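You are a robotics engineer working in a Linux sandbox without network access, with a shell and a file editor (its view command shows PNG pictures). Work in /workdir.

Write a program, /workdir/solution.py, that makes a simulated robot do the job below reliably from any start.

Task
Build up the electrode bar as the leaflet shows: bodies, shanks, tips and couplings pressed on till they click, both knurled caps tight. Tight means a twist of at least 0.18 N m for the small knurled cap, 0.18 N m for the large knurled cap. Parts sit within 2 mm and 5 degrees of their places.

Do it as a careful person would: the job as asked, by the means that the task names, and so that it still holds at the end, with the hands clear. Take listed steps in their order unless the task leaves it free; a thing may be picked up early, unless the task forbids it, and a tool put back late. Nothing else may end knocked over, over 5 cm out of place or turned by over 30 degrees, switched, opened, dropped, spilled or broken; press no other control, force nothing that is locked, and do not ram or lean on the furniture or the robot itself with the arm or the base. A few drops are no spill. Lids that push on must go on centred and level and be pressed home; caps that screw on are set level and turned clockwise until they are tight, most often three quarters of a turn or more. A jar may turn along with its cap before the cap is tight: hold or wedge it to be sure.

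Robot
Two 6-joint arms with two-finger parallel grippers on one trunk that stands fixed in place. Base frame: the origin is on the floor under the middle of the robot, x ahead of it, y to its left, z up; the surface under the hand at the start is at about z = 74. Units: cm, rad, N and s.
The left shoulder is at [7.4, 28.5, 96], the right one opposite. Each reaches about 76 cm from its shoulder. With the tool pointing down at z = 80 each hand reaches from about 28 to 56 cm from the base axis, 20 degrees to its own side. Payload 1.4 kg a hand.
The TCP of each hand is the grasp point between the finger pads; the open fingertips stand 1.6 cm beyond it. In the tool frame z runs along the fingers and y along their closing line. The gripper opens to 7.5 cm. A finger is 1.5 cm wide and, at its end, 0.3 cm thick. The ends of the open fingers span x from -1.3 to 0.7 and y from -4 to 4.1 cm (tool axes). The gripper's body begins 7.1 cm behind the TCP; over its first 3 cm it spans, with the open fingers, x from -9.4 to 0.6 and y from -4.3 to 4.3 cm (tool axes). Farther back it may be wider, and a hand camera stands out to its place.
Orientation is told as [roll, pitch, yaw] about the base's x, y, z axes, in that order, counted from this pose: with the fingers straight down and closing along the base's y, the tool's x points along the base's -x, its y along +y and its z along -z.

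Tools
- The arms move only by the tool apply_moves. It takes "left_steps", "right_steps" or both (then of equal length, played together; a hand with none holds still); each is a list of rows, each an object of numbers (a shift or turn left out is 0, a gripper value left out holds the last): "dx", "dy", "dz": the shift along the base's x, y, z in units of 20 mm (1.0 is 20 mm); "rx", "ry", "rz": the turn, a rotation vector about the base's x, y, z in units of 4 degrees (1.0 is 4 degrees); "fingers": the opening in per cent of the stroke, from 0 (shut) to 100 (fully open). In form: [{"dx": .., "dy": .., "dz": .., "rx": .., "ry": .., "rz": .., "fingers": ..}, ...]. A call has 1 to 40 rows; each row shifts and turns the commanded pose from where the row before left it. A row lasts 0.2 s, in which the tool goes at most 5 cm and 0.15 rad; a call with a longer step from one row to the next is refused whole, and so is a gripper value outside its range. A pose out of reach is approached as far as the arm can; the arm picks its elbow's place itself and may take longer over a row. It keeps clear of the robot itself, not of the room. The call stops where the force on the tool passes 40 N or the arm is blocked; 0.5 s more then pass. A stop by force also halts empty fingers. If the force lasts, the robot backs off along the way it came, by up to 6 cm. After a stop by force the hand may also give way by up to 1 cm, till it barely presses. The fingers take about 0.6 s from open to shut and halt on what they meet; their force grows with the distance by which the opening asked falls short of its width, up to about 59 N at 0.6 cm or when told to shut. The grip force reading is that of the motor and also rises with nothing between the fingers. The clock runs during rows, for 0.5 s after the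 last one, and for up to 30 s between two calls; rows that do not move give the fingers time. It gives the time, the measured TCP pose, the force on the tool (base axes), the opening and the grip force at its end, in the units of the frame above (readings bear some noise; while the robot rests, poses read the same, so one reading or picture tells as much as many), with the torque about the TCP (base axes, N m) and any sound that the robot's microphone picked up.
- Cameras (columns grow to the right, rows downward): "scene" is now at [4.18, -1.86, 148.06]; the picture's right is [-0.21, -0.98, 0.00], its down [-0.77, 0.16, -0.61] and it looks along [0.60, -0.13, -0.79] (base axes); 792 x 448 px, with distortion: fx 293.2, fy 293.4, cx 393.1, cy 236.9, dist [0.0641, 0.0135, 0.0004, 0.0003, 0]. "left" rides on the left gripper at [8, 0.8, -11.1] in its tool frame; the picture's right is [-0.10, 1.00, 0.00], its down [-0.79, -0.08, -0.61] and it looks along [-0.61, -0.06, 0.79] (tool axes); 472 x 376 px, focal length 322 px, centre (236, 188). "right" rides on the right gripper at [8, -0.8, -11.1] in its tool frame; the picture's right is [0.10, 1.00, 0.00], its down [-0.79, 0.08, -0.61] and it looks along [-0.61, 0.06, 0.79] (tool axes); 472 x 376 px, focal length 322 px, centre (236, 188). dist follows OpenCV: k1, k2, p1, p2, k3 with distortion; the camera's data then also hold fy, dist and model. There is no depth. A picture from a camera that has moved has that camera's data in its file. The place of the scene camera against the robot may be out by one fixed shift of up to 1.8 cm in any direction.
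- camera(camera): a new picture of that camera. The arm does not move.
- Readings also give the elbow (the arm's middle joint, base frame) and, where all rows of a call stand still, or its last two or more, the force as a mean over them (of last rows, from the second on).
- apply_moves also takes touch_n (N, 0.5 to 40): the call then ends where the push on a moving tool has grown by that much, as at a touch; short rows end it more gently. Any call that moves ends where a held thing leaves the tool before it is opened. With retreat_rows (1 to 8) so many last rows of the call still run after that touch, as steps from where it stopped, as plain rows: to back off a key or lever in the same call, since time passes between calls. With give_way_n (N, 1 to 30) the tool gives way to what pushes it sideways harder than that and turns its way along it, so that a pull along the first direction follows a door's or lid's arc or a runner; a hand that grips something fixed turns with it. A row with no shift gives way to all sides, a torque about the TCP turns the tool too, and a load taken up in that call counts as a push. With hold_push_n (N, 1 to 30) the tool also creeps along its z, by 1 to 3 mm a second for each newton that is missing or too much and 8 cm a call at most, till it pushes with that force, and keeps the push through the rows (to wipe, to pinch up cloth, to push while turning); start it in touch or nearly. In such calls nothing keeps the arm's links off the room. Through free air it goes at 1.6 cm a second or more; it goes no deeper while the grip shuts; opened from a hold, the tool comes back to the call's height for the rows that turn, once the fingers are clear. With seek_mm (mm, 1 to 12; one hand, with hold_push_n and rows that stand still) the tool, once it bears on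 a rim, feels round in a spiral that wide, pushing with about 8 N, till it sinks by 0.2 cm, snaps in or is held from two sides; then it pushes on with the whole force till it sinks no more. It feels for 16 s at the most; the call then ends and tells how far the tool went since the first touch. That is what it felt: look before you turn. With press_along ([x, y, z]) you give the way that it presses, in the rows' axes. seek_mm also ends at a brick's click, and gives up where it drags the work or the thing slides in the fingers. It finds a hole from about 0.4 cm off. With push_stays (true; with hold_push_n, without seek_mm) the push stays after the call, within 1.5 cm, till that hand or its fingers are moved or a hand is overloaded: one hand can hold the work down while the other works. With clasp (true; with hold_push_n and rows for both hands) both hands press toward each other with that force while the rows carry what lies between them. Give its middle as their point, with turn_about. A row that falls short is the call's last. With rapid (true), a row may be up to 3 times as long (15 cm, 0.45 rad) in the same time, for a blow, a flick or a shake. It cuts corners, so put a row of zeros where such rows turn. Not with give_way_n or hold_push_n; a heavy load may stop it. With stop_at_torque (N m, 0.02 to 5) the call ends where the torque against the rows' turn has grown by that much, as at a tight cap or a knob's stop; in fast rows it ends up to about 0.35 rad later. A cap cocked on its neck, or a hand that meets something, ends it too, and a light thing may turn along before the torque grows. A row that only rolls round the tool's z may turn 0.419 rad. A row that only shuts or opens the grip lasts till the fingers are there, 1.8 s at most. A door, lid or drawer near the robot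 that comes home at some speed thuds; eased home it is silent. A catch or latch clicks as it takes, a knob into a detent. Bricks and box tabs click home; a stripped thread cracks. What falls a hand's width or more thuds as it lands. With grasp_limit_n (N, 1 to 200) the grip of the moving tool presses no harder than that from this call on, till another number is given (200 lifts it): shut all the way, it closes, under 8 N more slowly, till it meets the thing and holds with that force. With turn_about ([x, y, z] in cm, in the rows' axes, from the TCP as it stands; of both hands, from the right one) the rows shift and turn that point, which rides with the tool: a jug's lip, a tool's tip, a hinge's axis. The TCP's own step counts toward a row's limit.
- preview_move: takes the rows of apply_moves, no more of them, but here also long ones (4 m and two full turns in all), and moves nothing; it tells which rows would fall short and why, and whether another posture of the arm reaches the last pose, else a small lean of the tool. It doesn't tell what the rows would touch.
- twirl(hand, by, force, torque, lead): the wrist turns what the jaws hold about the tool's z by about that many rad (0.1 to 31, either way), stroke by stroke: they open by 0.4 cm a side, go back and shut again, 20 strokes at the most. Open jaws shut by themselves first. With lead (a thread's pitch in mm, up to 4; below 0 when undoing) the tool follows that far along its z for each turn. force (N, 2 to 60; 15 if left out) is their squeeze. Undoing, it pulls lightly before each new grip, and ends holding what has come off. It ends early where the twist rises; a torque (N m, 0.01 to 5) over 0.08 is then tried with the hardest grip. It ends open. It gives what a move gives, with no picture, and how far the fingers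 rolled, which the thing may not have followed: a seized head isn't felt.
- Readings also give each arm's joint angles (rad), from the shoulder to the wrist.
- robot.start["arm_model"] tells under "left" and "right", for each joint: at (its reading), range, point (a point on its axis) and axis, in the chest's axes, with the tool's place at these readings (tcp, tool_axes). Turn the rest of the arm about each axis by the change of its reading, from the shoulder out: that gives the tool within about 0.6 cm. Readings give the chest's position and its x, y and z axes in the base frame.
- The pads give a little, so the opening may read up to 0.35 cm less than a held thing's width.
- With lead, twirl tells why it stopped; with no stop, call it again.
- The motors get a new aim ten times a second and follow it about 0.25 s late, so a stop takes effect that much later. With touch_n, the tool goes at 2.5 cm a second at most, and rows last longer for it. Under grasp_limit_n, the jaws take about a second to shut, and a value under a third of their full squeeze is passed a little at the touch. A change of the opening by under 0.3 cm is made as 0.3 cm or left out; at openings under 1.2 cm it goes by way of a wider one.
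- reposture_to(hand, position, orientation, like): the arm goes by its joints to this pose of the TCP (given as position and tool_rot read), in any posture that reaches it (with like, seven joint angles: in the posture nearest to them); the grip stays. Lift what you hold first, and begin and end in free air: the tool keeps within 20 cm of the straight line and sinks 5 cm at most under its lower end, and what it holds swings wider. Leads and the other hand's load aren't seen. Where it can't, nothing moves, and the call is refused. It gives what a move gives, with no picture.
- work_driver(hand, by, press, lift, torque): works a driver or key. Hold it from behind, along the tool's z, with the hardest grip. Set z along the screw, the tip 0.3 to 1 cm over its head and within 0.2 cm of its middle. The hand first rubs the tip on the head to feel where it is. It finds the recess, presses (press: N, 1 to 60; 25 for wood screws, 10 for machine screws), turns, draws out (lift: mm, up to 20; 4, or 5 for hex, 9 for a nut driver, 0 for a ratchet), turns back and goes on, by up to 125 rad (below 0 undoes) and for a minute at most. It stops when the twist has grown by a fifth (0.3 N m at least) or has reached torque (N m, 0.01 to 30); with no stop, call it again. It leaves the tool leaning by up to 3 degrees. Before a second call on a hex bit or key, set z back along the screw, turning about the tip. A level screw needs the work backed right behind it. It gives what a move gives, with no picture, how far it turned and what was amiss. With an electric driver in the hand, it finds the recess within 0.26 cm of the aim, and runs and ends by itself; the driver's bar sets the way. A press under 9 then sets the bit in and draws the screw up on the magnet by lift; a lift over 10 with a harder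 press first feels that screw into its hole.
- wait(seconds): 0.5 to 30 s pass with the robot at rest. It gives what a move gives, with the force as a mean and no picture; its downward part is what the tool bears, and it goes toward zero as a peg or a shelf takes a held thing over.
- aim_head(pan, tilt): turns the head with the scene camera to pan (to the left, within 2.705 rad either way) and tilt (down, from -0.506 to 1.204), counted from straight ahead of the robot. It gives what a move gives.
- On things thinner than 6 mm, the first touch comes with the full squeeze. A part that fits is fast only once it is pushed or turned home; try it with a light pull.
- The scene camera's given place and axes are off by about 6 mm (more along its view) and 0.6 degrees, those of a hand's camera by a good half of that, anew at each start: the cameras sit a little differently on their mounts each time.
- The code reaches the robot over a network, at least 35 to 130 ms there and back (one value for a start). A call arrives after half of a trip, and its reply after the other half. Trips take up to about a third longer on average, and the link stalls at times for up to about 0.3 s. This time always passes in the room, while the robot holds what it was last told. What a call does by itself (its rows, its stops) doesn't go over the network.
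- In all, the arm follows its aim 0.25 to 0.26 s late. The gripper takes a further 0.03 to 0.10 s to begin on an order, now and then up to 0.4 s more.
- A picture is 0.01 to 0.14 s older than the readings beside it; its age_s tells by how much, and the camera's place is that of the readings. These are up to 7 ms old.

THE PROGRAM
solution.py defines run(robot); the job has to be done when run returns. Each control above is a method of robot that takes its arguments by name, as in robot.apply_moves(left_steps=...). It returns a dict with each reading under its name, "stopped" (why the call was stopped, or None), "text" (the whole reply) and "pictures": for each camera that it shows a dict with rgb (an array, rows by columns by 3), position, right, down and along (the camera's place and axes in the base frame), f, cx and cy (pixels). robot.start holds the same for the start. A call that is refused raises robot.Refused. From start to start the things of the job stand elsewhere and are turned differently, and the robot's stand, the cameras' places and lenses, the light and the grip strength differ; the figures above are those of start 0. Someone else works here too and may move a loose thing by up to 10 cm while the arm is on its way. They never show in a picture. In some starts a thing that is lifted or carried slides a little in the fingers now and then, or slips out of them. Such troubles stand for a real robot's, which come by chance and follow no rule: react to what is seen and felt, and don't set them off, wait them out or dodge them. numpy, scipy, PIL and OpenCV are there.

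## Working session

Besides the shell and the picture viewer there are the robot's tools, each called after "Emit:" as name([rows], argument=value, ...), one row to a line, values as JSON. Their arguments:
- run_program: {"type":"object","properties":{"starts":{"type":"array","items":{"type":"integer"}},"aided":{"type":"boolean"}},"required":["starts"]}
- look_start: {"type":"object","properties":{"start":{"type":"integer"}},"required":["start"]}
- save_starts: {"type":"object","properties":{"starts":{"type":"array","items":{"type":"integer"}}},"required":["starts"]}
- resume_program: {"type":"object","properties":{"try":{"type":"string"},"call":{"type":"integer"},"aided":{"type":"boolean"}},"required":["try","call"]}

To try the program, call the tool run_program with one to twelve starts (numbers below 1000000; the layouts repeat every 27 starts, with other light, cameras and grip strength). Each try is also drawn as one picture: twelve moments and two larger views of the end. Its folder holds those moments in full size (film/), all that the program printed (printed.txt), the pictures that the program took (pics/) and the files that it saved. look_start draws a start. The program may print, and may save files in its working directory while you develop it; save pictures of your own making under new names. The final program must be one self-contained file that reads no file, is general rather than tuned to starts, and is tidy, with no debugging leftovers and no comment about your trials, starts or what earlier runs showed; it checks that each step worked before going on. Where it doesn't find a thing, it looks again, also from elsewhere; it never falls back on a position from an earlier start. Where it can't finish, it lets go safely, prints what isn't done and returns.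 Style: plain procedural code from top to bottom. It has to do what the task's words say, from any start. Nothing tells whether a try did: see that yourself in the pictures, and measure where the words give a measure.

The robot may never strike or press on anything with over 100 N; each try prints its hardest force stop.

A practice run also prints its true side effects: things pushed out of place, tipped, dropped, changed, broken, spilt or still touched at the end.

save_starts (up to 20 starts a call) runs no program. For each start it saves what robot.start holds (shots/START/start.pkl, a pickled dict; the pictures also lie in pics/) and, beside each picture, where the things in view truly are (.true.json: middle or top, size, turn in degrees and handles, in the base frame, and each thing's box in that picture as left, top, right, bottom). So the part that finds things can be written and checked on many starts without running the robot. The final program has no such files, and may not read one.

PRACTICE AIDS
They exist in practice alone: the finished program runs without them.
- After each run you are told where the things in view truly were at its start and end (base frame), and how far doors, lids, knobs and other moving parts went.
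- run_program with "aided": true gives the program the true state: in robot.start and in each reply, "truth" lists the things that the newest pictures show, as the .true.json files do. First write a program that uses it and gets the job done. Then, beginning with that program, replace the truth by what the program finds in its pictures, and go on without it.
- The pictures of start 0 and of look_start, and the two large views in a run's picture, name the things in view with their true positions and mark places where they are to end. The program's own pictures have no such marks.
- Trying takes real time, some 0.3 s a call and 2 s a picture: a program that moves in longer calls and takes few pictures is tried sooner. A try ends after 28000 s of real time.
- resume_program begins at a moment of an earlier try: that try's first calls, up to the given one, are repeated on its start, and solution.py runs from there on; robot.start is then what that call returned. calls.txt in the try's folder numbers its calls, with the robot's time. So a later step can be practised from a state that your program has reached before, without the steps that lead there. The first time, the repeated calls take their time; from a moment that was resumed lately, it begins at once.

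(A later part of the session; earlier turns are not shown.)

```bash
cd /workdir; ls; wc -l src/*.py; cat build.sh; cat dev_m.py; cat runs/014_start4/saved.txt
```

```text
__pycache__
barfit.py
build.sh
dev.py
dev_m.py
dev_survey.py
dev_x1.py
ed.py
harness.py
kfit.py
kin.py
lib.py
mont.py
pics
runs
shots
solution.py
src
start0
tmp
vis.py
  234 src/p1_base.py
  375 src/p2_cam.py
  324 src/p3_things.py
  191 src/p4_room.py
  157 src/p5_plan.py
  136 src/p6_look.py
  252 src/p7_act.py
 1669 total
#!/bin/bash
# build.sh [devfile]: with a devfile, the dev harness is appended
cd /workdir
if [ -n "$1" ]; then cat src/p*.py | sed 's/^def run(robot)/def main(robot)/' > solution.py; [ "$1" != - ] && cat "$@" >> solution.py; cat harness.py >> solution.py; else cat src/p*.py > solution.py; fi
python3 -c "import ast;ast.parse(open('solution.py').read())" && wc -l solution.py
def main(robot):
    load(robot, '/workdir/runs/014_start4/state_small_body_set.pkl')
    thing = THINGS['small body']; hold = pressing_hold(thing); print(hold['hand'], np.degrees(hold['grasp']['slant']), hold['grasp']['level'])
    take(thing, hold); hand = hold['hand']; arm = ARM[hand]; photograph(hand)
    pos0, rot0 = pose(hand); axis = pos0 + rot0 @ arm['bearing']; print(pos0)
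    def T(): t = true_of('small body')[0]; return f"{t['centre'][2]}/{t['tilt']}/{t['yaw']:.0f}"
    for k, a in enumerate(np.radians([0, -7, -14, -21, -28, -35, -42, 7, 14, 21, 0])):
        tw = about(2, a); pos, rot = axis + tw @ (pos0 - axis), tw @ rot0
        if k:
            for pull in (4, 10, 16, 22):
                arm['weight'] = pull; c = command_for(hand, q); play(hand, straight(arm['command'], c, .7) + [c] * 2)
                if true_of('small body')[0]['centre'][2] > 79.05: break
            arm['weight'] = 1; line = f'pull {pull} {T()}'
            move(hand, pos + .4 * UP, rot, step=.3, pause=2); move(hand, pos - .3 * UP, rot, step=.3, pause=2)
        else: line = ''
        q = arm['q']; c0 = WORLD['clicks']
        for force in (6, 12, 16, 20, 25):
            arm['weight'] = -force; c = command_for(hand, q); r = play(hand, straight(arm['command'], c, .7) + [c] * 3)
            line += f" | {arm['force'][2]:.0f} {T()} {r.get('heard') or ''}"
            if WORLD['clicks'] > c0: break
        print(line); arm['weight'] = 0; c = command_for(hand, q); play(hand, straight(arm['command'], c, 1) + [c] * 2)
survey 68
small body set 115
small body set 133
small body set 153
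```

```bash
cd /workdir; cat src/p1_base.py
```

```text
"""Builds up the electrode bar: bodies, bushes, pins, caps, tubes, shanks, tips and couplings.

Lengths are in cm and angles in rad. A pose is a pair (position, rotation matrix) in the base frame.
"""
import cv2
import numpy as np
from scipy.spatial import ConvexHull
from scipy.spatial.transform import Rotation

# ---------------------------------------------------------------------------------------------- the robot

SIDE = {'left': 1.0, 'right': -1.0}
OTHER = {'left': 'right', 'right': 'left'}
UP = np.array([0.0, 0.0, 1.0])
TOOL_DOWN = np.diag([-1.0, 1.0, -1.0])
JOINT_LOW = np.array([-2.583, -1.535, 0.035, -1.535, 0.035, -2.059])
JOINT_HIGH = np.array([3.019, 2.059, 3.054, 1.535, 3.106, 2.059])
JOINT_PLAY = np.radians([0.13, 0.0, 0.0, 0.0, 0.06, 0.04])
JOINT_LAG = np.radians([0.14, 0.42, 0.25, 0.15, 0.28, 0.22])
JOINT_STIFFNESS = np.array([80.0, 80.0, 80.0, 10.0, 10.0, 10.0])
UPPER_ARM, FOREARM, WRIST, FOREARM_BEND = 26.4, 25.22, 7.38, 0.2402
WRIST_TO_TCP = np.array([4.35, 0.0, 16.67])
STROKE = 7.5
TABLE = 74.0

WORLD = {}      # the robot, the bar, the furniture and the parts, as they are known now
ARM = {}        # for each hand: readings, command, calibration and what it holds


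class Trouble(Exception):
    """A step didn't work; the caller may try it again."""


def unit(v):
    return v / np.maximum(np.linalg.norm(v, axis=-1, keepdims=True), 1e-9)


def turn(v):
    return Rotation.from_rotvec(v).as_matrix()


def turn_vector(m):
    return Rotation.from_matrix(m).as_rotvec()


def about(axis, angle):
    """Rotation matrices about a coordinate axis, for one angle or an array of them."""
    angle = np.asarray(angle, float)
    i, j = (axis + 1) % 3, (axis + 2) % 3
    m = np.zeros(angle.shape + (3, 3))
    m[..., axis, axis] = 1
    m[..., i, i] = m[..., j, j] = np.cos(angle)
    m[..., j, i] = np.sin(angle)
    m[..., i, j] = -np.sin(angle)
    return m


def nearest_rotation(m):
    u, _, v = np.linalg.svd(m)
    return u @ v


def axis_frame(axis):
    """A rotation whose z is the given axis."""
    x = unit(np.cross(UP if abs(axis[2]) < 0.9 else [0, 1.0, 0], axis))
    return np.array([x, np.cross(axis, x), axis]).T


def angle_between(a, b):
    return np.arccos(np.clip(np.dot(a, b), -1, 1))


def tool_rotation(yaw, lean=0.0, roll=0.0):
    """Fingers down, turned by yaw, leaning away from the camera's side, then sideways."""
    return about(2, yaw) @ about(1, -np.asarray(lean)) @ about(0, roll) @ TOOL_DOWN


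def chain(hand, q):
    """The tool's pose, and a point and the axis of each joint."""
    s = SIDE[hand]
    plane = about(2, -s * q[0])
    base = np.array([6, 30 * s, 96.0])
    shoulder = base + 2 * plane[:, 0]
    elbow = shoulder + UPPER_ARM * (plane @ about(1, q[1]))[:, 2]
    wrist = elbow + FOREARM * (plane @ about(1, q[1] + q[2] - FOREARM_BEND))[:, 2]
    link = plane @ about(1, q[1] + q[2] + q[3])
    centre = wrist + WRIST * link[:, 2]
    rot = link @ about(0, -s * (q[4] - np.pi / 2)) @ about(2, -s * q[5])
    points = np.array([base, shoulder, elbow, wrist, centre, centre])
    axes = np.array([-s * UP, plane[:, 1], plane[:, 1], plane[:, 1], -s * link[:, 0], -s * rot[:, 2]])
    return centre + rot @ WRIST_TO_TCP, rot, points, axes


def forward(hand, q):
    return chain(hand, q)[:2]


def inverse(hand, pos, rot):
    """Joint angles for one pose or an array of poses. Out of reach, the elbow is straight."""
    s = SIDE[hand]
    d = pos - rot @ WRIST_TO_TCP - [6, 30 * s, 96.0]
    swing = np.arctan2(d[..., 1], d[..., 0])
    m = about(2, -swing) @ rot
    pitch = np.arctan2(m[..., 0, 2], m[..., 2, 2]) % (2 * np.pi)
    side = -np.arcsin(np.clip(m[..., 1, 2], -1, 1))
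    m = about(0, -side) @ about(1, -pitch) @ m
    roll = np.arctan2(m[..., 1, 0], m[..., 0, 0])
    x = np.hypot(d[..., 0], d[..., 1]) - 2 - WRIST * np.sin(pitch)
    z = d[..., 2] - WRIST * np.cos(pitch)
    span = np.hypot(x, z)
    bend = np.arccos(np.clip((span ** 2 - UPPER_ARM ** 2 - FOREARM ** 2) / (2 * UPPER_ARM * FOREARM), -1, 1))
    lift = np.arctan2(x, z) - np.arctan2(FOREARM * np.sin(bend), UPPER_ARM + FOREARM * np.cos(bend))
    elbow = bend + FOREARM_BEND
    return np.stack(np.broadcast_arrays(-s * swing, lift, elbow, pitch - lift - elbow, np.pi / 2 - s * side, -s * roll), -1)


def true_chain(hand, q):
    """The chain as it truly stands at these readings."""
    pos, rot, points, axes = chain(hand, q + ARM[hand]['offset'])
    return pos + ARM[hand]['shift'], rot, points + ARM[hand]['shift'], axes


def readings_for(hand, pos, rot):
    """The joint readings at which the tool is truly at this pose."""
    return inverse(hand, pos - ARM[hand]['shift'], rot) - ARM[hand]['offset']


def ease(hand, pos, rot):
    """How well the arm reaches a pose: below 0 not at all, from 1 on with room to spare."""
    q = readings_for(hand, pos, rot)
    room = np.minimum(q - JOINT_LOW, JOINT_HIGH - q)
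    room[..., 4] -= 0.25
    room[..., 2] = np.minimum(q[..., 2] - FOREARM_BEND - 0.2, 2.85 - q[..., 2]) / 2
    return (room.min(-1) - 0.05) / 0.2


# ---------------------------------------------------------------------------------------------- moving

def note(reply):
    """Keeps the readings of a reply, and counts the fits that click home or pop loose."""
    heard = str(reply.get('heard'))
    WORLD['clicks'] += heard.count('snap') - heard.count('pop')
    for hand, arm in ARM.items():
        if hand + '_position' not in reply:
            continue
        rot = Rotation.from_euler('xyz', reply[hand + '_tool_rot']).as_matrix() @ TOOL_DOWN
        arm['read'] = (np.array(reply[hand + '_position'], float), rot)
        q = inverse(hand, *arm['read'])
        arm['slack'] = np.clip(arm['slack'] - (q - arm.get('q', q)), -JOINT_PLAY, JOINT_PLAY)
        arm['q'] = q
        arm['gap'] = reply[hand + '_finger_gap']
        arm['force'] = np.array(reply[hand + '_force'], float)
    return reply


def pose(hand):
    """Where the tool truly is."""
    arm = ARM[hand]
    return true_chain(hand, arm['q'] + arm['slack'])[:2]


def command_for(hand, q):
    """The command under which the soft joints come to these readings, with the weight that the hand bears."""
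    pos, rot, points, axes = true_chain(hand, q)
    levers = np.cross(axes, pos + rot @ ARM[hand]['bearing'] - points)[:, 2] / 100
    return forward(hand, q + levers * ARM[hand]['weight'] / JOINT_STIFFNESS)


def straight(start, end, step):
    """The poses along a straight line."""
    spin = turn_vector(end[1] @ start[1].T)
    count = int(max(np.linalg.norm(end[0] - start[0]) / step, np.linalg.norm(spin) / 0.145)) + 1
    return [(start[0] + t * (end[0] - start[0]), turn(t * spin) @ start[1]) for t in np.arange(1, count + 1) / count]


def jointwise(hand, q0, q1):
    """The commands along an even movement of the joints."""
    fine = [forward(hand, q0 + t * (q1 - q0)) for t in np.linspace(0, 1, 9)]
    longest = max(max(np.linalg.norm(a[0] - b[0]) / 4.2, np.linalg.norm(turn_vector(a[1] @ b[1].T)) / 0.135)
                  for a, b in zip(fine, fine[1:]))
    count = int(8 * longest) + 1
    return [command_for(hand, q0 + t * (q1 - q0)) for t in np.arange(1, count + 1) / count]


def play(hand, path, gap=None, **options):
    """Leads a hand's command along a path. After a stop the command is where the hand is."""
    arm, rows = ARM[hand], []
    for station in path:
        for pos, rot in straight(arm['command'], station, 4.8):
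            step = np.r_[(pos - arm['command'][0]) / 2, np.degrees(turn_vector(rot @ arm['command'][1].T)) / 4]
            rows.append(dict(zip(('dx', 'dy', 'dz', 'rx', 'ry', 'rz'), step.tolist())))
            if gap is not None:
                rows[-1]['fingers'] = float(np.clip(100 * gap / STROKE, 0, 100))
            arm['command'] = (pos, rot)
    for first in range(0, len(rows), 40):
        reply = note(WORLD['robot'].apply_moves(**{hand + '_steps': rows[first:first + 40]}, **options))
        if reply['stopped'] or 'out of reach' in reply['text']:
            arm['command'] = arm['read']
            break
    return reply


def must(reply):
    if reply['stopped']:
        raise Trouble(reply['stopped'])


def follow(hand, poses, gap=None, pause=0, **options):
    """Leads the tool through poses nearby, pushing each joint by as much as its friction makes it lag."""
    arm = ARM[hand]
    angles = np.array([readings_for(hand, *station) for station in poses])
    way = angles[-1] - arm['q'] - arm['slack']
    extra = arm['trim'] + (JOINT_LAG + JOINT_PLAY) * np.clip(2 * way / JOINT_LAG, -1, 1)
    path = [command_for(hand, q + extra) for q in angles]
    return play(hand, path + path[-1:] * pause, gap, **options)


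def move(hand, pos, rot, gap=None, step=2.0, pause=0, **options):
    return follow(hand, straight(pose(hand), (pos, rot), step), gap, pause, **options)


def reach(hand, pos, rot, tolerance, point=np.zeros(3), step=2.0):
    """Moves to a pose nearby, and corrects till a point of the tool is there. Its height matters least."""
    arm = ARM[hand]
    for _ in range(5):
        must(move(hand, pos, rot, step=step, pause=1))
        now = pose(hand)
        if np.linalg.norm((now[0] - pos + (now[1] - rot) @ point) * [1, 1, 0.4]) < tolerance:
            break
        arm['trim'] = np.clip(arm['trim'] + 0.5 * (readings_for(hand, pos, rot) - arm['q'] - arm['slack']), -0.02, 0.02)


def stay(hand, rows=2, gap=None, **options):
    return play(hand, [ARM[hand]['command']] * rows, gap, **options)
```

```bash
cd /workdir; cat src/p2_cam.py
```

```text
# ---------------------------------------------------------------------------------------------- pictures

FINGER_OUTLINE = np.array([[-4.54, 0.175, -3.04], [-0.757, -0.02, 1.31], [0.33, 0.01, 1.63], [0.55, 0.28, 1.45],
                           [0.62, 0.754, -1.208], [0.64, 1.733, -3.606]])


def nominal_mount(hand):
    """The pose of a hand's camera in its tool frame, by design."""
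    s = SIDE[hand]
    axes = [[-0.0975 * s, 0.9952, 0], [-0.7872, -0.077 * s, -0.6118], [-0.6089, -0.0596 * s, 0.791]]
    return np.array([8.04, 0.79 * s, -11.03]), nearest_rotation(np.array(axes).T)


def make_view(name, picture):
    """A picture with its camera's pose and the state of the hands."""
    axes = nearest_rotation(np.array([picture['right'], picture['down'], picture['along']], float).T)
    view = dict(name=name, pos=np.array(picture['position'], float), rot=axes, f=picture['f'],
                centre=np.array([picture['cx'], picture['cy']]) - 0.5, dist=picture.get('dist'),
                image=cv2.GaussianBlur(picture['rgb'].astype(np.float32), (0, 0), 0.6),
                hands={hand: (arm['q'] + arm['slack'], arm['gap']) for hand, arm in ARM.items()})
    place_view(view)
    return view


def place_view(view):
    """Sets the hands' and the camera's poses by the present calibration."""
    view['tools'] = {hand: true_chain(hand, q)[:2] for hand, (q, _) in view['hands'].items()}
    if view['name'] in ARM:
        pos, rot = view['tools'][view['name']]
        mount_pos, mount_rot = ARM[view['name']]['mount']
        view['pos'], view['rot'] = pos + rot @ mount_pos, rot @ mount_rot


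def photograph(name):
    return make_view(name, WORLD['robot'].camera(camera=name)['pictures'][name])


def project(view, points):
    local = (points - view['pos']) @ view['rot']
    flat = local[..., :2] / np.maximum(local[..., 2:], 0.5)
    if view['dist'] is not None:
        r2 = np.minimum((flat ** 2).sum(-1, keepdims=True), 4)
        flat = flat * (1 + view['dist'][0] * r2 + view['dist'][1] * r2 ** 2)
    return flat * view['f'] + view['centre']


def at_height(view, pixels, height):
    """The points at this height that the pixels show."""
    bent = flat = (np.asarray(pixels, float) - view['centre']) / view['f']
    for _ in range(0 if view['dist'] is None else 6):
        r2 = (flat ** 2).sum(-1, keepdims=True)
        flat = bent / (1 + view['dist'][0] * r2 + view['dist'][1] * r2 ** 2)
    rays = np.concatenate([flat, np.ones(flat.shape[:-1] + (1,))], -1) @ view['rot'].T
    return view['pos'] + rays * ((height - view['pos'][2]) / np.minimum(rays[..., 2:], -0.02))


def sample(image, pixels):
    grid = pixels.reshape(len(pixels), -1, 2).astype(np.float32)
    values = cv2.remap(image, grid[..., 0], grid[..., 1], cv2.INTER_LINEAR, borderMode=cv2.BORDER_REPLICATE)
    return values.reshape(pixels.shape[:-1] + image.shape[2:])


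def unmasked(mask, pixels):
    """Which pixels lie in the picture and off the mask."""
    inside = ((pixels > 2) & (pixels < np.array(mask.shape[::-1]) - 3)).all(-1)
    index = np.rint(pixels * inside[..., None]).astype(int)
    return inside & (mask[index[..., 1], index[..., 0]] == 0)


def paint(mask, view, pieces, value=1):
    """Fills the outlines of convex pieces, each given by its corners."""
    for piece in pieces:
        piece = piece[(piece - view['pos']) @ view['rot'][:, 2] > 1]
        if len(piece) > 2:
            corners = np.rint(np.clip(project(view, piece), -3000, 3000) * 8).astype(np.int32)
            cv2.fillConvexPoly(mask, cv2.convexHull(corners), value, shift=3)
    return mask


def grown(mask, pixels):
    return cv2.dilate(mask, cv2.getStructuringElement(cv2.MORPH_ELLIPSE, (2 * pixels + 1,) * 2))


def box_corners(low, high):
    return np.array([[x, y, z] for x in (low[0], high[0]) for y in (low[1], high[1]) for z in (low[2], high[2])], float)


def hand_pieces(gap, with_camera):
    """The gripper as convex pieces in its tool frame."""
    tip = np.array([[0.45, 0, 1.6], [-0.65, 0, 1.6], [0.45, 0.3, 1.6], [-0.65, 0.3, 1.6]])
    knee = np.array([[0.62, 0, -1.2], [-3.1, 0, -1.2], [0.62, 0.76, -1.2], [-3.1, 0.76, -1.2]])
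    root = np.array([[0.7, 0, -5.8], [-7.4, 0, -5.8], [0.7, 2.7, -5.8], [-7.4, 2.7, -5.8]])
    foot = box_corners((-9.4, 0, -9), (0.3, 2.7, -7.2))
    pieces = [(np.vstack(pair) + [0, gap / 2, 0]) * [1, s, 1]
              for pair in ((tip, knee), (knee, root), (root, foot)) for s in (1, -1)]
    pieces += [box_corners((-9.4, -5.2, -11), (0.3, 5.2, -7.2)), box_corners((-9.4, -3.3, -9), (0.9, 3.3, -6.5))]
    if with_camera:
        pieces += [box_corners((-7.6, -3.2, -27), (-1.1, 3.2, -11)), box_corners((-1, -1, -12), (8, 1, -10)),
                   box_corners((6, -2.8, -14.5), (11, 2.8, -9.5))]
    return pieces


def arm_mask(view, margin=2):
    """The pixels that show the robot."""
    mask = np.zeros(view['image'].shape[:2], np.uint8)
    for hand, (q, gap) in view['hands'].items():
        pos, rot = view['tools'][hand]
        paint(mask, view, [pos + piece @ rot.T for piece in hand_pieces(gap, hand != view['name'])])
        if hand != view['name']:
            joints = true_chain(hand, q)[2]
            cube = box_corners((-4.5,) * 3, (4.5,) * 3)
            paint(mask, view, [np.vstack([a + cube, b + cube]) for a, b in zip(joints[1:4], joints[2:5])])
    return grown(mask, margin)


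def edge_normals(view, points, along, outward):
    """Where edge points lie in the picture, and their outward normals there."""
    pixels = project(view, points)
    normals = unit((project(view, points + 0.01 * along) - pixels)[:, ::-1] * [1, -1])
    return pixels, normals * np.sign(((project(view, points + 0.01 * outward) - pixels) * normals).sum(1))[:, None]


def find_edges(image, pixels, normals, reach, polarity):
    """How far along each normal the best edge lies, and its strength. The colour must change by the polarity."""
    offsets = np.arange(-reach - 1, reach + 1.01, 0.5)
    line = pixels[:, None] + offsets[:, None] * normals[:, None]
    aside = (normals[:, ::-1] * [1, -1])[:, None]
    profile = (sample(image, line) + sample(image, line + aside) + sample(image, line - aside)) / 3
    change, offsets = profile[:, 2:] - profile[:, :-2], offsets[1:-1]
    size = np.linalg.norm(change, axis=2) * ((change * polarity[:, None]).sum(2) >= 0)
    peaks = np.zeros_like(size)
    peaks[:, 1:-1] = size[:, 1:-1] * (size[:, 1:-1] >= size[:, 2:]) * (size[:, 1:-1] > size[:, :-2])
    best = np.argmax(np.minimum(peaks, 25) * np.exp(-(offsets / reach) ** 2), 1).clip(1, len(offsets) - 2)
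    a, b, c = (size[np.arange(len(best)), best + i] for i in (-1, 0, 1))
    return offsets[best] + 0.25 * np.clip((a - c) / np.minimum(a - 2 * b + c, -1e-3), -1, 1), peaks[np.arange(len(best)), best]


def edge_slopes(view, points, normals, pivot):
    """How far edge points move along their normals as they are shifted, or turned about the pivot."""
    local = (points - view['pos']) @ view['rot']
    depth = local[:, 2:]
    slope = np.hstack([normals, -(normals * local[:, :2]).sum(1, keepdims=True) / depth]) * view['f'] / depth @ view['rot'].T
    return np.hstack([slope, np.cross(points - pivot, slope)])


def robust_step(slopes, shifts, strengths, reach, prior, so_far):
    """The change of the unknowns that suits most edges, its information matrix and the share of edges that agree."""
    step = np.zeros(slopes.shape[1])
    trust = np.minimum(strengths / 12, 1) * (strengths > 3)
    for scale in np.maximum(np.array([0.5, 0.3, 0.15, 0.15]) * reach, 0.5):
        weights = 0.2 * trust / (1 + ((shifts - slopes @ step) / scale) ** 2) ** 2 / scale ** 2
        information = slopes.T @ (slopes * weights[:, None])
        step = np.linalg.solve(information + prior, slopes.T @ (weights * shifts) - prior @ so_far)
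    return step, information, np.mean((np.abs(shifts - slopes @ step) < 0.9) & (strengths > 3))


def spread(*sigmas):
    return np.diag(1 / np.array(sigmas, float) ** 2)


def fit_mount(hand, views):
    """Finds how the camera sits on the hand, from where its pictures show the fingers."""
    counts = (14, 4, 2, 7, 12)
    line = np.vstack([a + (b - a) * (np.arange(n)[:, None] + 0.5) / n
                      for a, b, n in zip(FINGER_OUTLINE, FINGER_OUTLINE[1:], counts)])
    along = np.repeat(np.diff(FINGER_OUTLINE, axis=0), counts, axis=0)
    inner = np.arange(len(line)) < sum(counts[:2])
    nominal = nominal_mount(hand)

    def finger_edges(view, mount):
        gap = view['hands'][hand][1]
        seen = ~inner | (gap > 2.5)
        camera = dict(view, pos=mount[0], rot=mount[1])
        for s in (1, -1):
            points = (line[seen] + [0, gap / 2, 0]) * [1, s, 1]
            pixels = project(camera, points)
            ahead = project(camera, points + 0.01 * along[seen] * [1, s, 1]) - pixels
            yield camera, points, pixels, unit(ahead[:, ::-1] * [s, -s])

    shifts = np.stack(np.meshgrid(*[np.arange(-0.9, 0.91, 0.1)] * 3), -1).reshape(-1, 3)
    score = -8 * (shifts ** 2).sum(1)
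    for view in views:
        bright = np.log(view['image'].sum(2) + 20)
        for camera, points, _, normals in finger_edges(view, nominal):
            pixels = project(camera, points - shifts[:, None])
            score += np.clip(sample(bright, pixels + 2 * normals) - sample(bright, pixels - 2 * normals), -0.3, 0.3).sum(1)
    mount = (nominal[0] + shifts[np.argmax(score)], nominal[1])
    for reach in (4, 3, 2, 2):
        found = [(-edge_slopes(camera, points, normals, mount[0]),
                  *find_edges(view['image'], pixels, normals, reach, np.ones((len(points), 3))))
                 for view in views for camera, points, pixels, normals in finger_edges(view, mount)]
        so_far = np.r_[mount[0] - nominal[0], turn_vector(mount[1] @ nominal[1].T)]
        step, information, _ = robust_step(*map(np.concatenate, zip(*found)), reach, spread(.3, .3, .3, .004, .004, .004), so_far)
        mount = (mount[0] + step[:3], turn(step[3:]) @ mount[1])
    ARM[hand]['mount'] = mount
    ARM[hand]['mount seen'] = (so_far + step, information + spread(.3, .3, .3, .004, .004, .004))


# ---------------------------------------------------------------------------------------------- the bar

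BAR_HALF = np.array([2.4, 15.66])
BAR_TOP = 4.2
PLATE_HALF = np.array([4.83, 16.52])
PLATE_TOP = 0.8
HOLES = {'IN': (13.8, 0.5), 'LONG': (9.2, 0.81), 'SMALL': (3.2, 0.81),
         'LARGE': (-3.2, 0.81), 'SHORT': (-9.2, 0.81), 'OUT': (-13.8, 0.5)}


def bar_edge_table():
    """Points on the bar's edges, each with its direction, outward side, face and colour change."""
    rows = []

    def add(a, b, outward, face, polarity):
        a, b = np.array(a, float), np.array(b, float)
        count = max(2, round(np.linalg.norm(b - a) / 0.5))
        rows.extend((a + (b - a) * (i + 0.5) / count, unit(b - a), outward, face, polarity) for i in range(count))

    for half, z, on_top, polarity in ((BAR_HALF, BAR_TOP, True, (-1, 0, 0)), (BAR_HALF, PLATE_TOP, False, (-1, 0.5, 0.5)),
                                      (PLATE_HALF, PLATE_TOP, True, (0, 0, 0))):
        x, y = half
        for s in (1, -1):
            add((s * x, -y, z), (s * x, y, z), (s, 0, 0), UP if on_top else (s, 0, 0), polarity)
            add((-x, s * y, z), (x, s * y, z), (0, s, 0), UP if on_top else (0, s, 0), polarity)
    for y, radius in HOLES.values():
        for angle in np.arange(16) * np.pi / 8:
            out = np.array([np.cos(angle), np.sin(angle), 0])
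            rows.append(([0, y, BAR_TOP] + radius * out, np.cross(UP, out), out, UP, (0, 0, 0)))
        for s in (1, -1) if radius > 0.6 else ():
            x, z = -BAR_HALF[0], 3.24 + 0.69 * s
            add((x, y - 1.83, z), (x, y + 1.83, z), (0, 0, s), (-1, 0, 0), (0, -1, -1))
            add((x, y + 1.83 * s, 2.55), (x, y + 1.83 * s, 3.93), (0, s, 0), (-1, 0, 0), (0, -1, -1))
    return np.array([[np.array(v, float) for v in row] for row in rows]).transpose(1, 0, 2)


BAR_EDGES = bar_edge_table()


def hidden_by_box(points, eye, low, high):
    rays = np.where(np.abs(eye - points) < 1e-9, 1e-9, eye - points)
    a, b = (low - points) / rays, (high - points) / rays
    enter, leave = np.minimum(a, b).max(-1), np.maximum(a, b).min(-1)
    return (leave > enter) & (leave > 0) & (enter < 1)


def copper_evidence(view):
    """For each pixel, from -1 to 1: is it redder than the bench and the robot?"""
    log = np.log(view['image'] + 8)
    return np.clip((log[..., 0] - log[..., 1] - 0.15) * 6, -1, 1)


def camera_on_bar(view):
    """The view with its camera's pose in the bar's frame."""
    pos, rot = WORLD['bar']
    return dict(view, pos=rot.T @ (view['pos'] - pos), rot=rot.T @ view['rot'])


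def aim_at_bar(camera, mask):
    """Turns an uncalibrated camera till the bar's outline covers the copper in its picture."""
    copper = cv2.resize(copper_evidence(camera) * (mask == 0), None, fx=0.25, fy=0.25, interpolation=cv2.INTER_AREA)
    corners = box_corners((*-BAR_HALF, PLATE_TOP), (*BAR_HALF, BAR_TOP))
    turns = np.stack(np.meshgrid(np.arange(-9, 10), np.arange(-9, 10), np.arange(-8, 9, 2)), -1).reshape(-1, 3)
    rots = camera['rot'] @ turn(np.radians(turns))
    scores = -0.3 * (turns ** 2).sum(1)
    for i, rot in enumerate(rots):
        outline = cv2.convexHull((4 * (project(dict(camera, rot=rot), corners) - 1.5)).astype(np.int32))
        scores[i] += (copper * cv2.fillConvexPoly(np.zeros(copper.shape, np.uint8), outline, 1, shift=4)).sum()
    camera['rot'] = rots[np.argmax(scores)]


def fit_bar(camera, mask, reaches, prior):
    """Moves a camera, given in the bar's frame, till the bar's edges fit. Gives the agreement and the information."""
    points, along, outward, faces, polarity = BAR_EDGES
    start = camera['pos'], camera['rot']
    for reach in reaches:
        pixels, normals = edge_normals(camera, points, along, outward)
        seen = (unit(camera['pos'] - points) * faces).sum(1) > 0.2
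        seen &= ~hidden_by_box(points, camera['pos'], np.r_[0.02 - BAR_HALF, 0], np.r_[BAR_HALF, BAR_TOP] - 0.02)
        seen &= unmasked(mask, pixels) & ((points - camera['pos']) @ camera['rot'][:, 2] > 3)
        if seen.sum() < 30:
            return 0.0, None
        shifts, strengths = find_edges(camera['image'], pixels[seen], normals[seen], reach, polarity[seen])
        so_far = np.r_[camera['pos'] - start[0], turn_vector(camera['rot'] @ start[1].T)]
        slopes = -edge_slopes(camera, points[seen], normals[seen], camera['pos'])
        step, information, agreement = robust_step(slopes, shifts, strengths, reach, prior, so_far)
        camera['pos'], camera['rot'] = camera['pos'] + step[:3], turn(step[3:]) @ camera['rot']
    return agreement, information


def top_view(view, channel, height, cell):
    """A channel of the picture laid out as a map of the bench at this height, and the place of each cell."""
    x, y = np.meshgrid(np.arange(22, 100, cell), np.arange(-80, 65, cell), indexing='ij')
    places = np.stack([x, y, np.full(x.shape, float(height))], -1)
    pixels = project(view, places)
    return sample(channel.astype(np.float32), pixels) * unmasked(arm_mask(view), pixels), places


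def best_rectangle(evidence, places, half, yaws):
    """The middle and the yaw of the rectangle that covers most evidence on a map, and the share that it covers."""
    cell = places[1, 0, 0] - places[0, 0, 0]
    reach = int(np.hypot(*half) / cell) + 1
    grid = np.stack(np.meshgrid(*[np.arange(-reach, reach + 1) * cell] * 2, indexing='ij'), -1)
    best = (-np.inf,)
    for yaw in yaws:
        kernel = (np.abs(grid @ about(2, yaw)[:2, :2]) < half).all(-1).astype(np.float32)
        cover = cv2.filter2D(evidence.astype(np.float32), -1, kernel / kernel.sum(), borderType=cv2.BORDER_CONSTANT)
        index = np.unravel_index(np.argmax(cover), cover.shape)
        best = max(best, (cover[index], yaw, tuple(places[index][:2])))
    return np.array(best[2]), best[1], best[0]


def find_bar(view):
    """Finds the bar in a picture from the head."""
    evidence, places = top_view(view, copper_evidence(view), TABLE + BAR_TOP - 1, 0.4)
    middle, yaw, share = best_rectangle(evidence, places, BAR_HALF, np.radians(np.arange(-60, 61, 2)))
    if share < 0.5:
        raise Trouble("the bar isn't in view")
    WORLD['bar'] = (np.r_[middle, TABLE], about(2, yaw))


def calibrate():
    """Fits the bar's pose and each arm's joint offsets, shift and camera mount to all sightings of the bar."""
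    for _ in range(3):
        bar_pos, bar_rot = WORLD['bar']
        matrix, vector = np.zeros((34, 34)), np.zeros(34)

        def add(slopes, weight, error):
            matrix[:] += slopes.T @ weight @ slopes
            vector[:] += slopes.T @ weight @ error

        unknown = np.eye(34)
        if 'floor' in WORLD:
            add(unknown[:4], spread(1e-3, 1e-3, 1e-3, 1e-4), np.zeros(4))
        add(unknown[:4], spread(3, 3, 0.05, 0.1), np.array([0, 0, TABLE - bar_pos[2], 0]))
        for i, (hand, arm) in enumerate(ARM.items()):
            joints, shift, mount = np.split(unknown[4 + 15 * i:19 + 15 * i], (6, 9))
            nominal, (seen, information) = nominal_mount(hand), arm['mount seen']
            add(joints, spread(0.008, 0.01, 0.014, 0.05, 0.05, 0.05), -arm['offset'])
            add(mount, information, seen - np.r_[arm['mount'][0] - nominal[0], turn_vector(arm['mount'][1] @ nominal[1].T)])
            home = np.array([35, 25 * SIDE[hand], 90.0])
            pos, _, points, axes = true_chain(hand, inverse(hand, home, TOOL_DOWN))
            add(np.cross(axes, pos - points).T @ joints + shift, spread(0.6, 0.6, 0.6), home - pos)
            for q, camera_pos, camera_rot, covariance in arm['sightings']:
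                pos, rot, points, axes = true_chain(hand, q)
                eye = pos + rot @ arm['mount'][0]
                measured = bar_pos + bar_rot @ camera_pos
                error = np.r_[measured - eye, turn_vector(bar_rot @ camera_rot @ (rot @ arm['mount'][1]).T)]
                slopes = np.hstack([np.cross(axes, eye - points), axes]).T @ joints + np.kron(np.eye(2), rot) @ mount
                slopes[:3] += shift - unknown[:3]
                slopes[:, 3] = -np.r_[np.cross(UP, measured - bar_pos), UP]
                both = np.kron(np.eye(2), bar_rot)
                weight = np.linalg.inv(both @ covariance @ both.T + np.diag([0.06 ** 2] * 3 + [0.0025 ** 2] * 3))
                add(slopes, weight / (1 + error @ weight @ error / 20 * arm['calibrated']), error)
        step = np.linalg.solve(matrix, vector)
        WORLD['bar'] = (bar_pos + step[:3], about(2, step[3]) @ bar_rot)
        for arm, change in zip(ARM.values(), step[4:].reshape(2, 15)):
            arm['offset'], arm['shift'] = arm['offset'] + change[:6], arm['shift'] + change[6:9]
            arm['mount'] = (arm['mount'][0] + change[9:12], turn(change[12:]) @ arm['mount'][1])


def sight_bar(view, mask):
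    """Measures a hand camera's pose against the bar and keeps the sighting. Gives that camera, or None."""
    arm = ARM[view['name']]
    camera = camera_on_bar(view)
    if arm['calibrated']:
        agreement, information = fit_bar(camera, mask, (8, 5, 3, 2, 2), spread(.5, .5, .5, .02, .02, .02))
    else:
        aim_at_bar(camera, mask)
        agreement, information = fit_bar(camera, mask, (12, 10, 8, 6, 4, 3, 2, 2), spread(1.5, 1.5, 1.5, .1, .1, .1))
    if agreement < (0.55 if 'floor' in WORLD else 0.68):
        return None
    covariance = np.linalg.inv(information + spread(2, 2, 2, .2, .2, .2))
    arm['sightings'].append((view['hands'][view['name']][0], camera['pos'], camera['rot'], covariance))
    return camera
```

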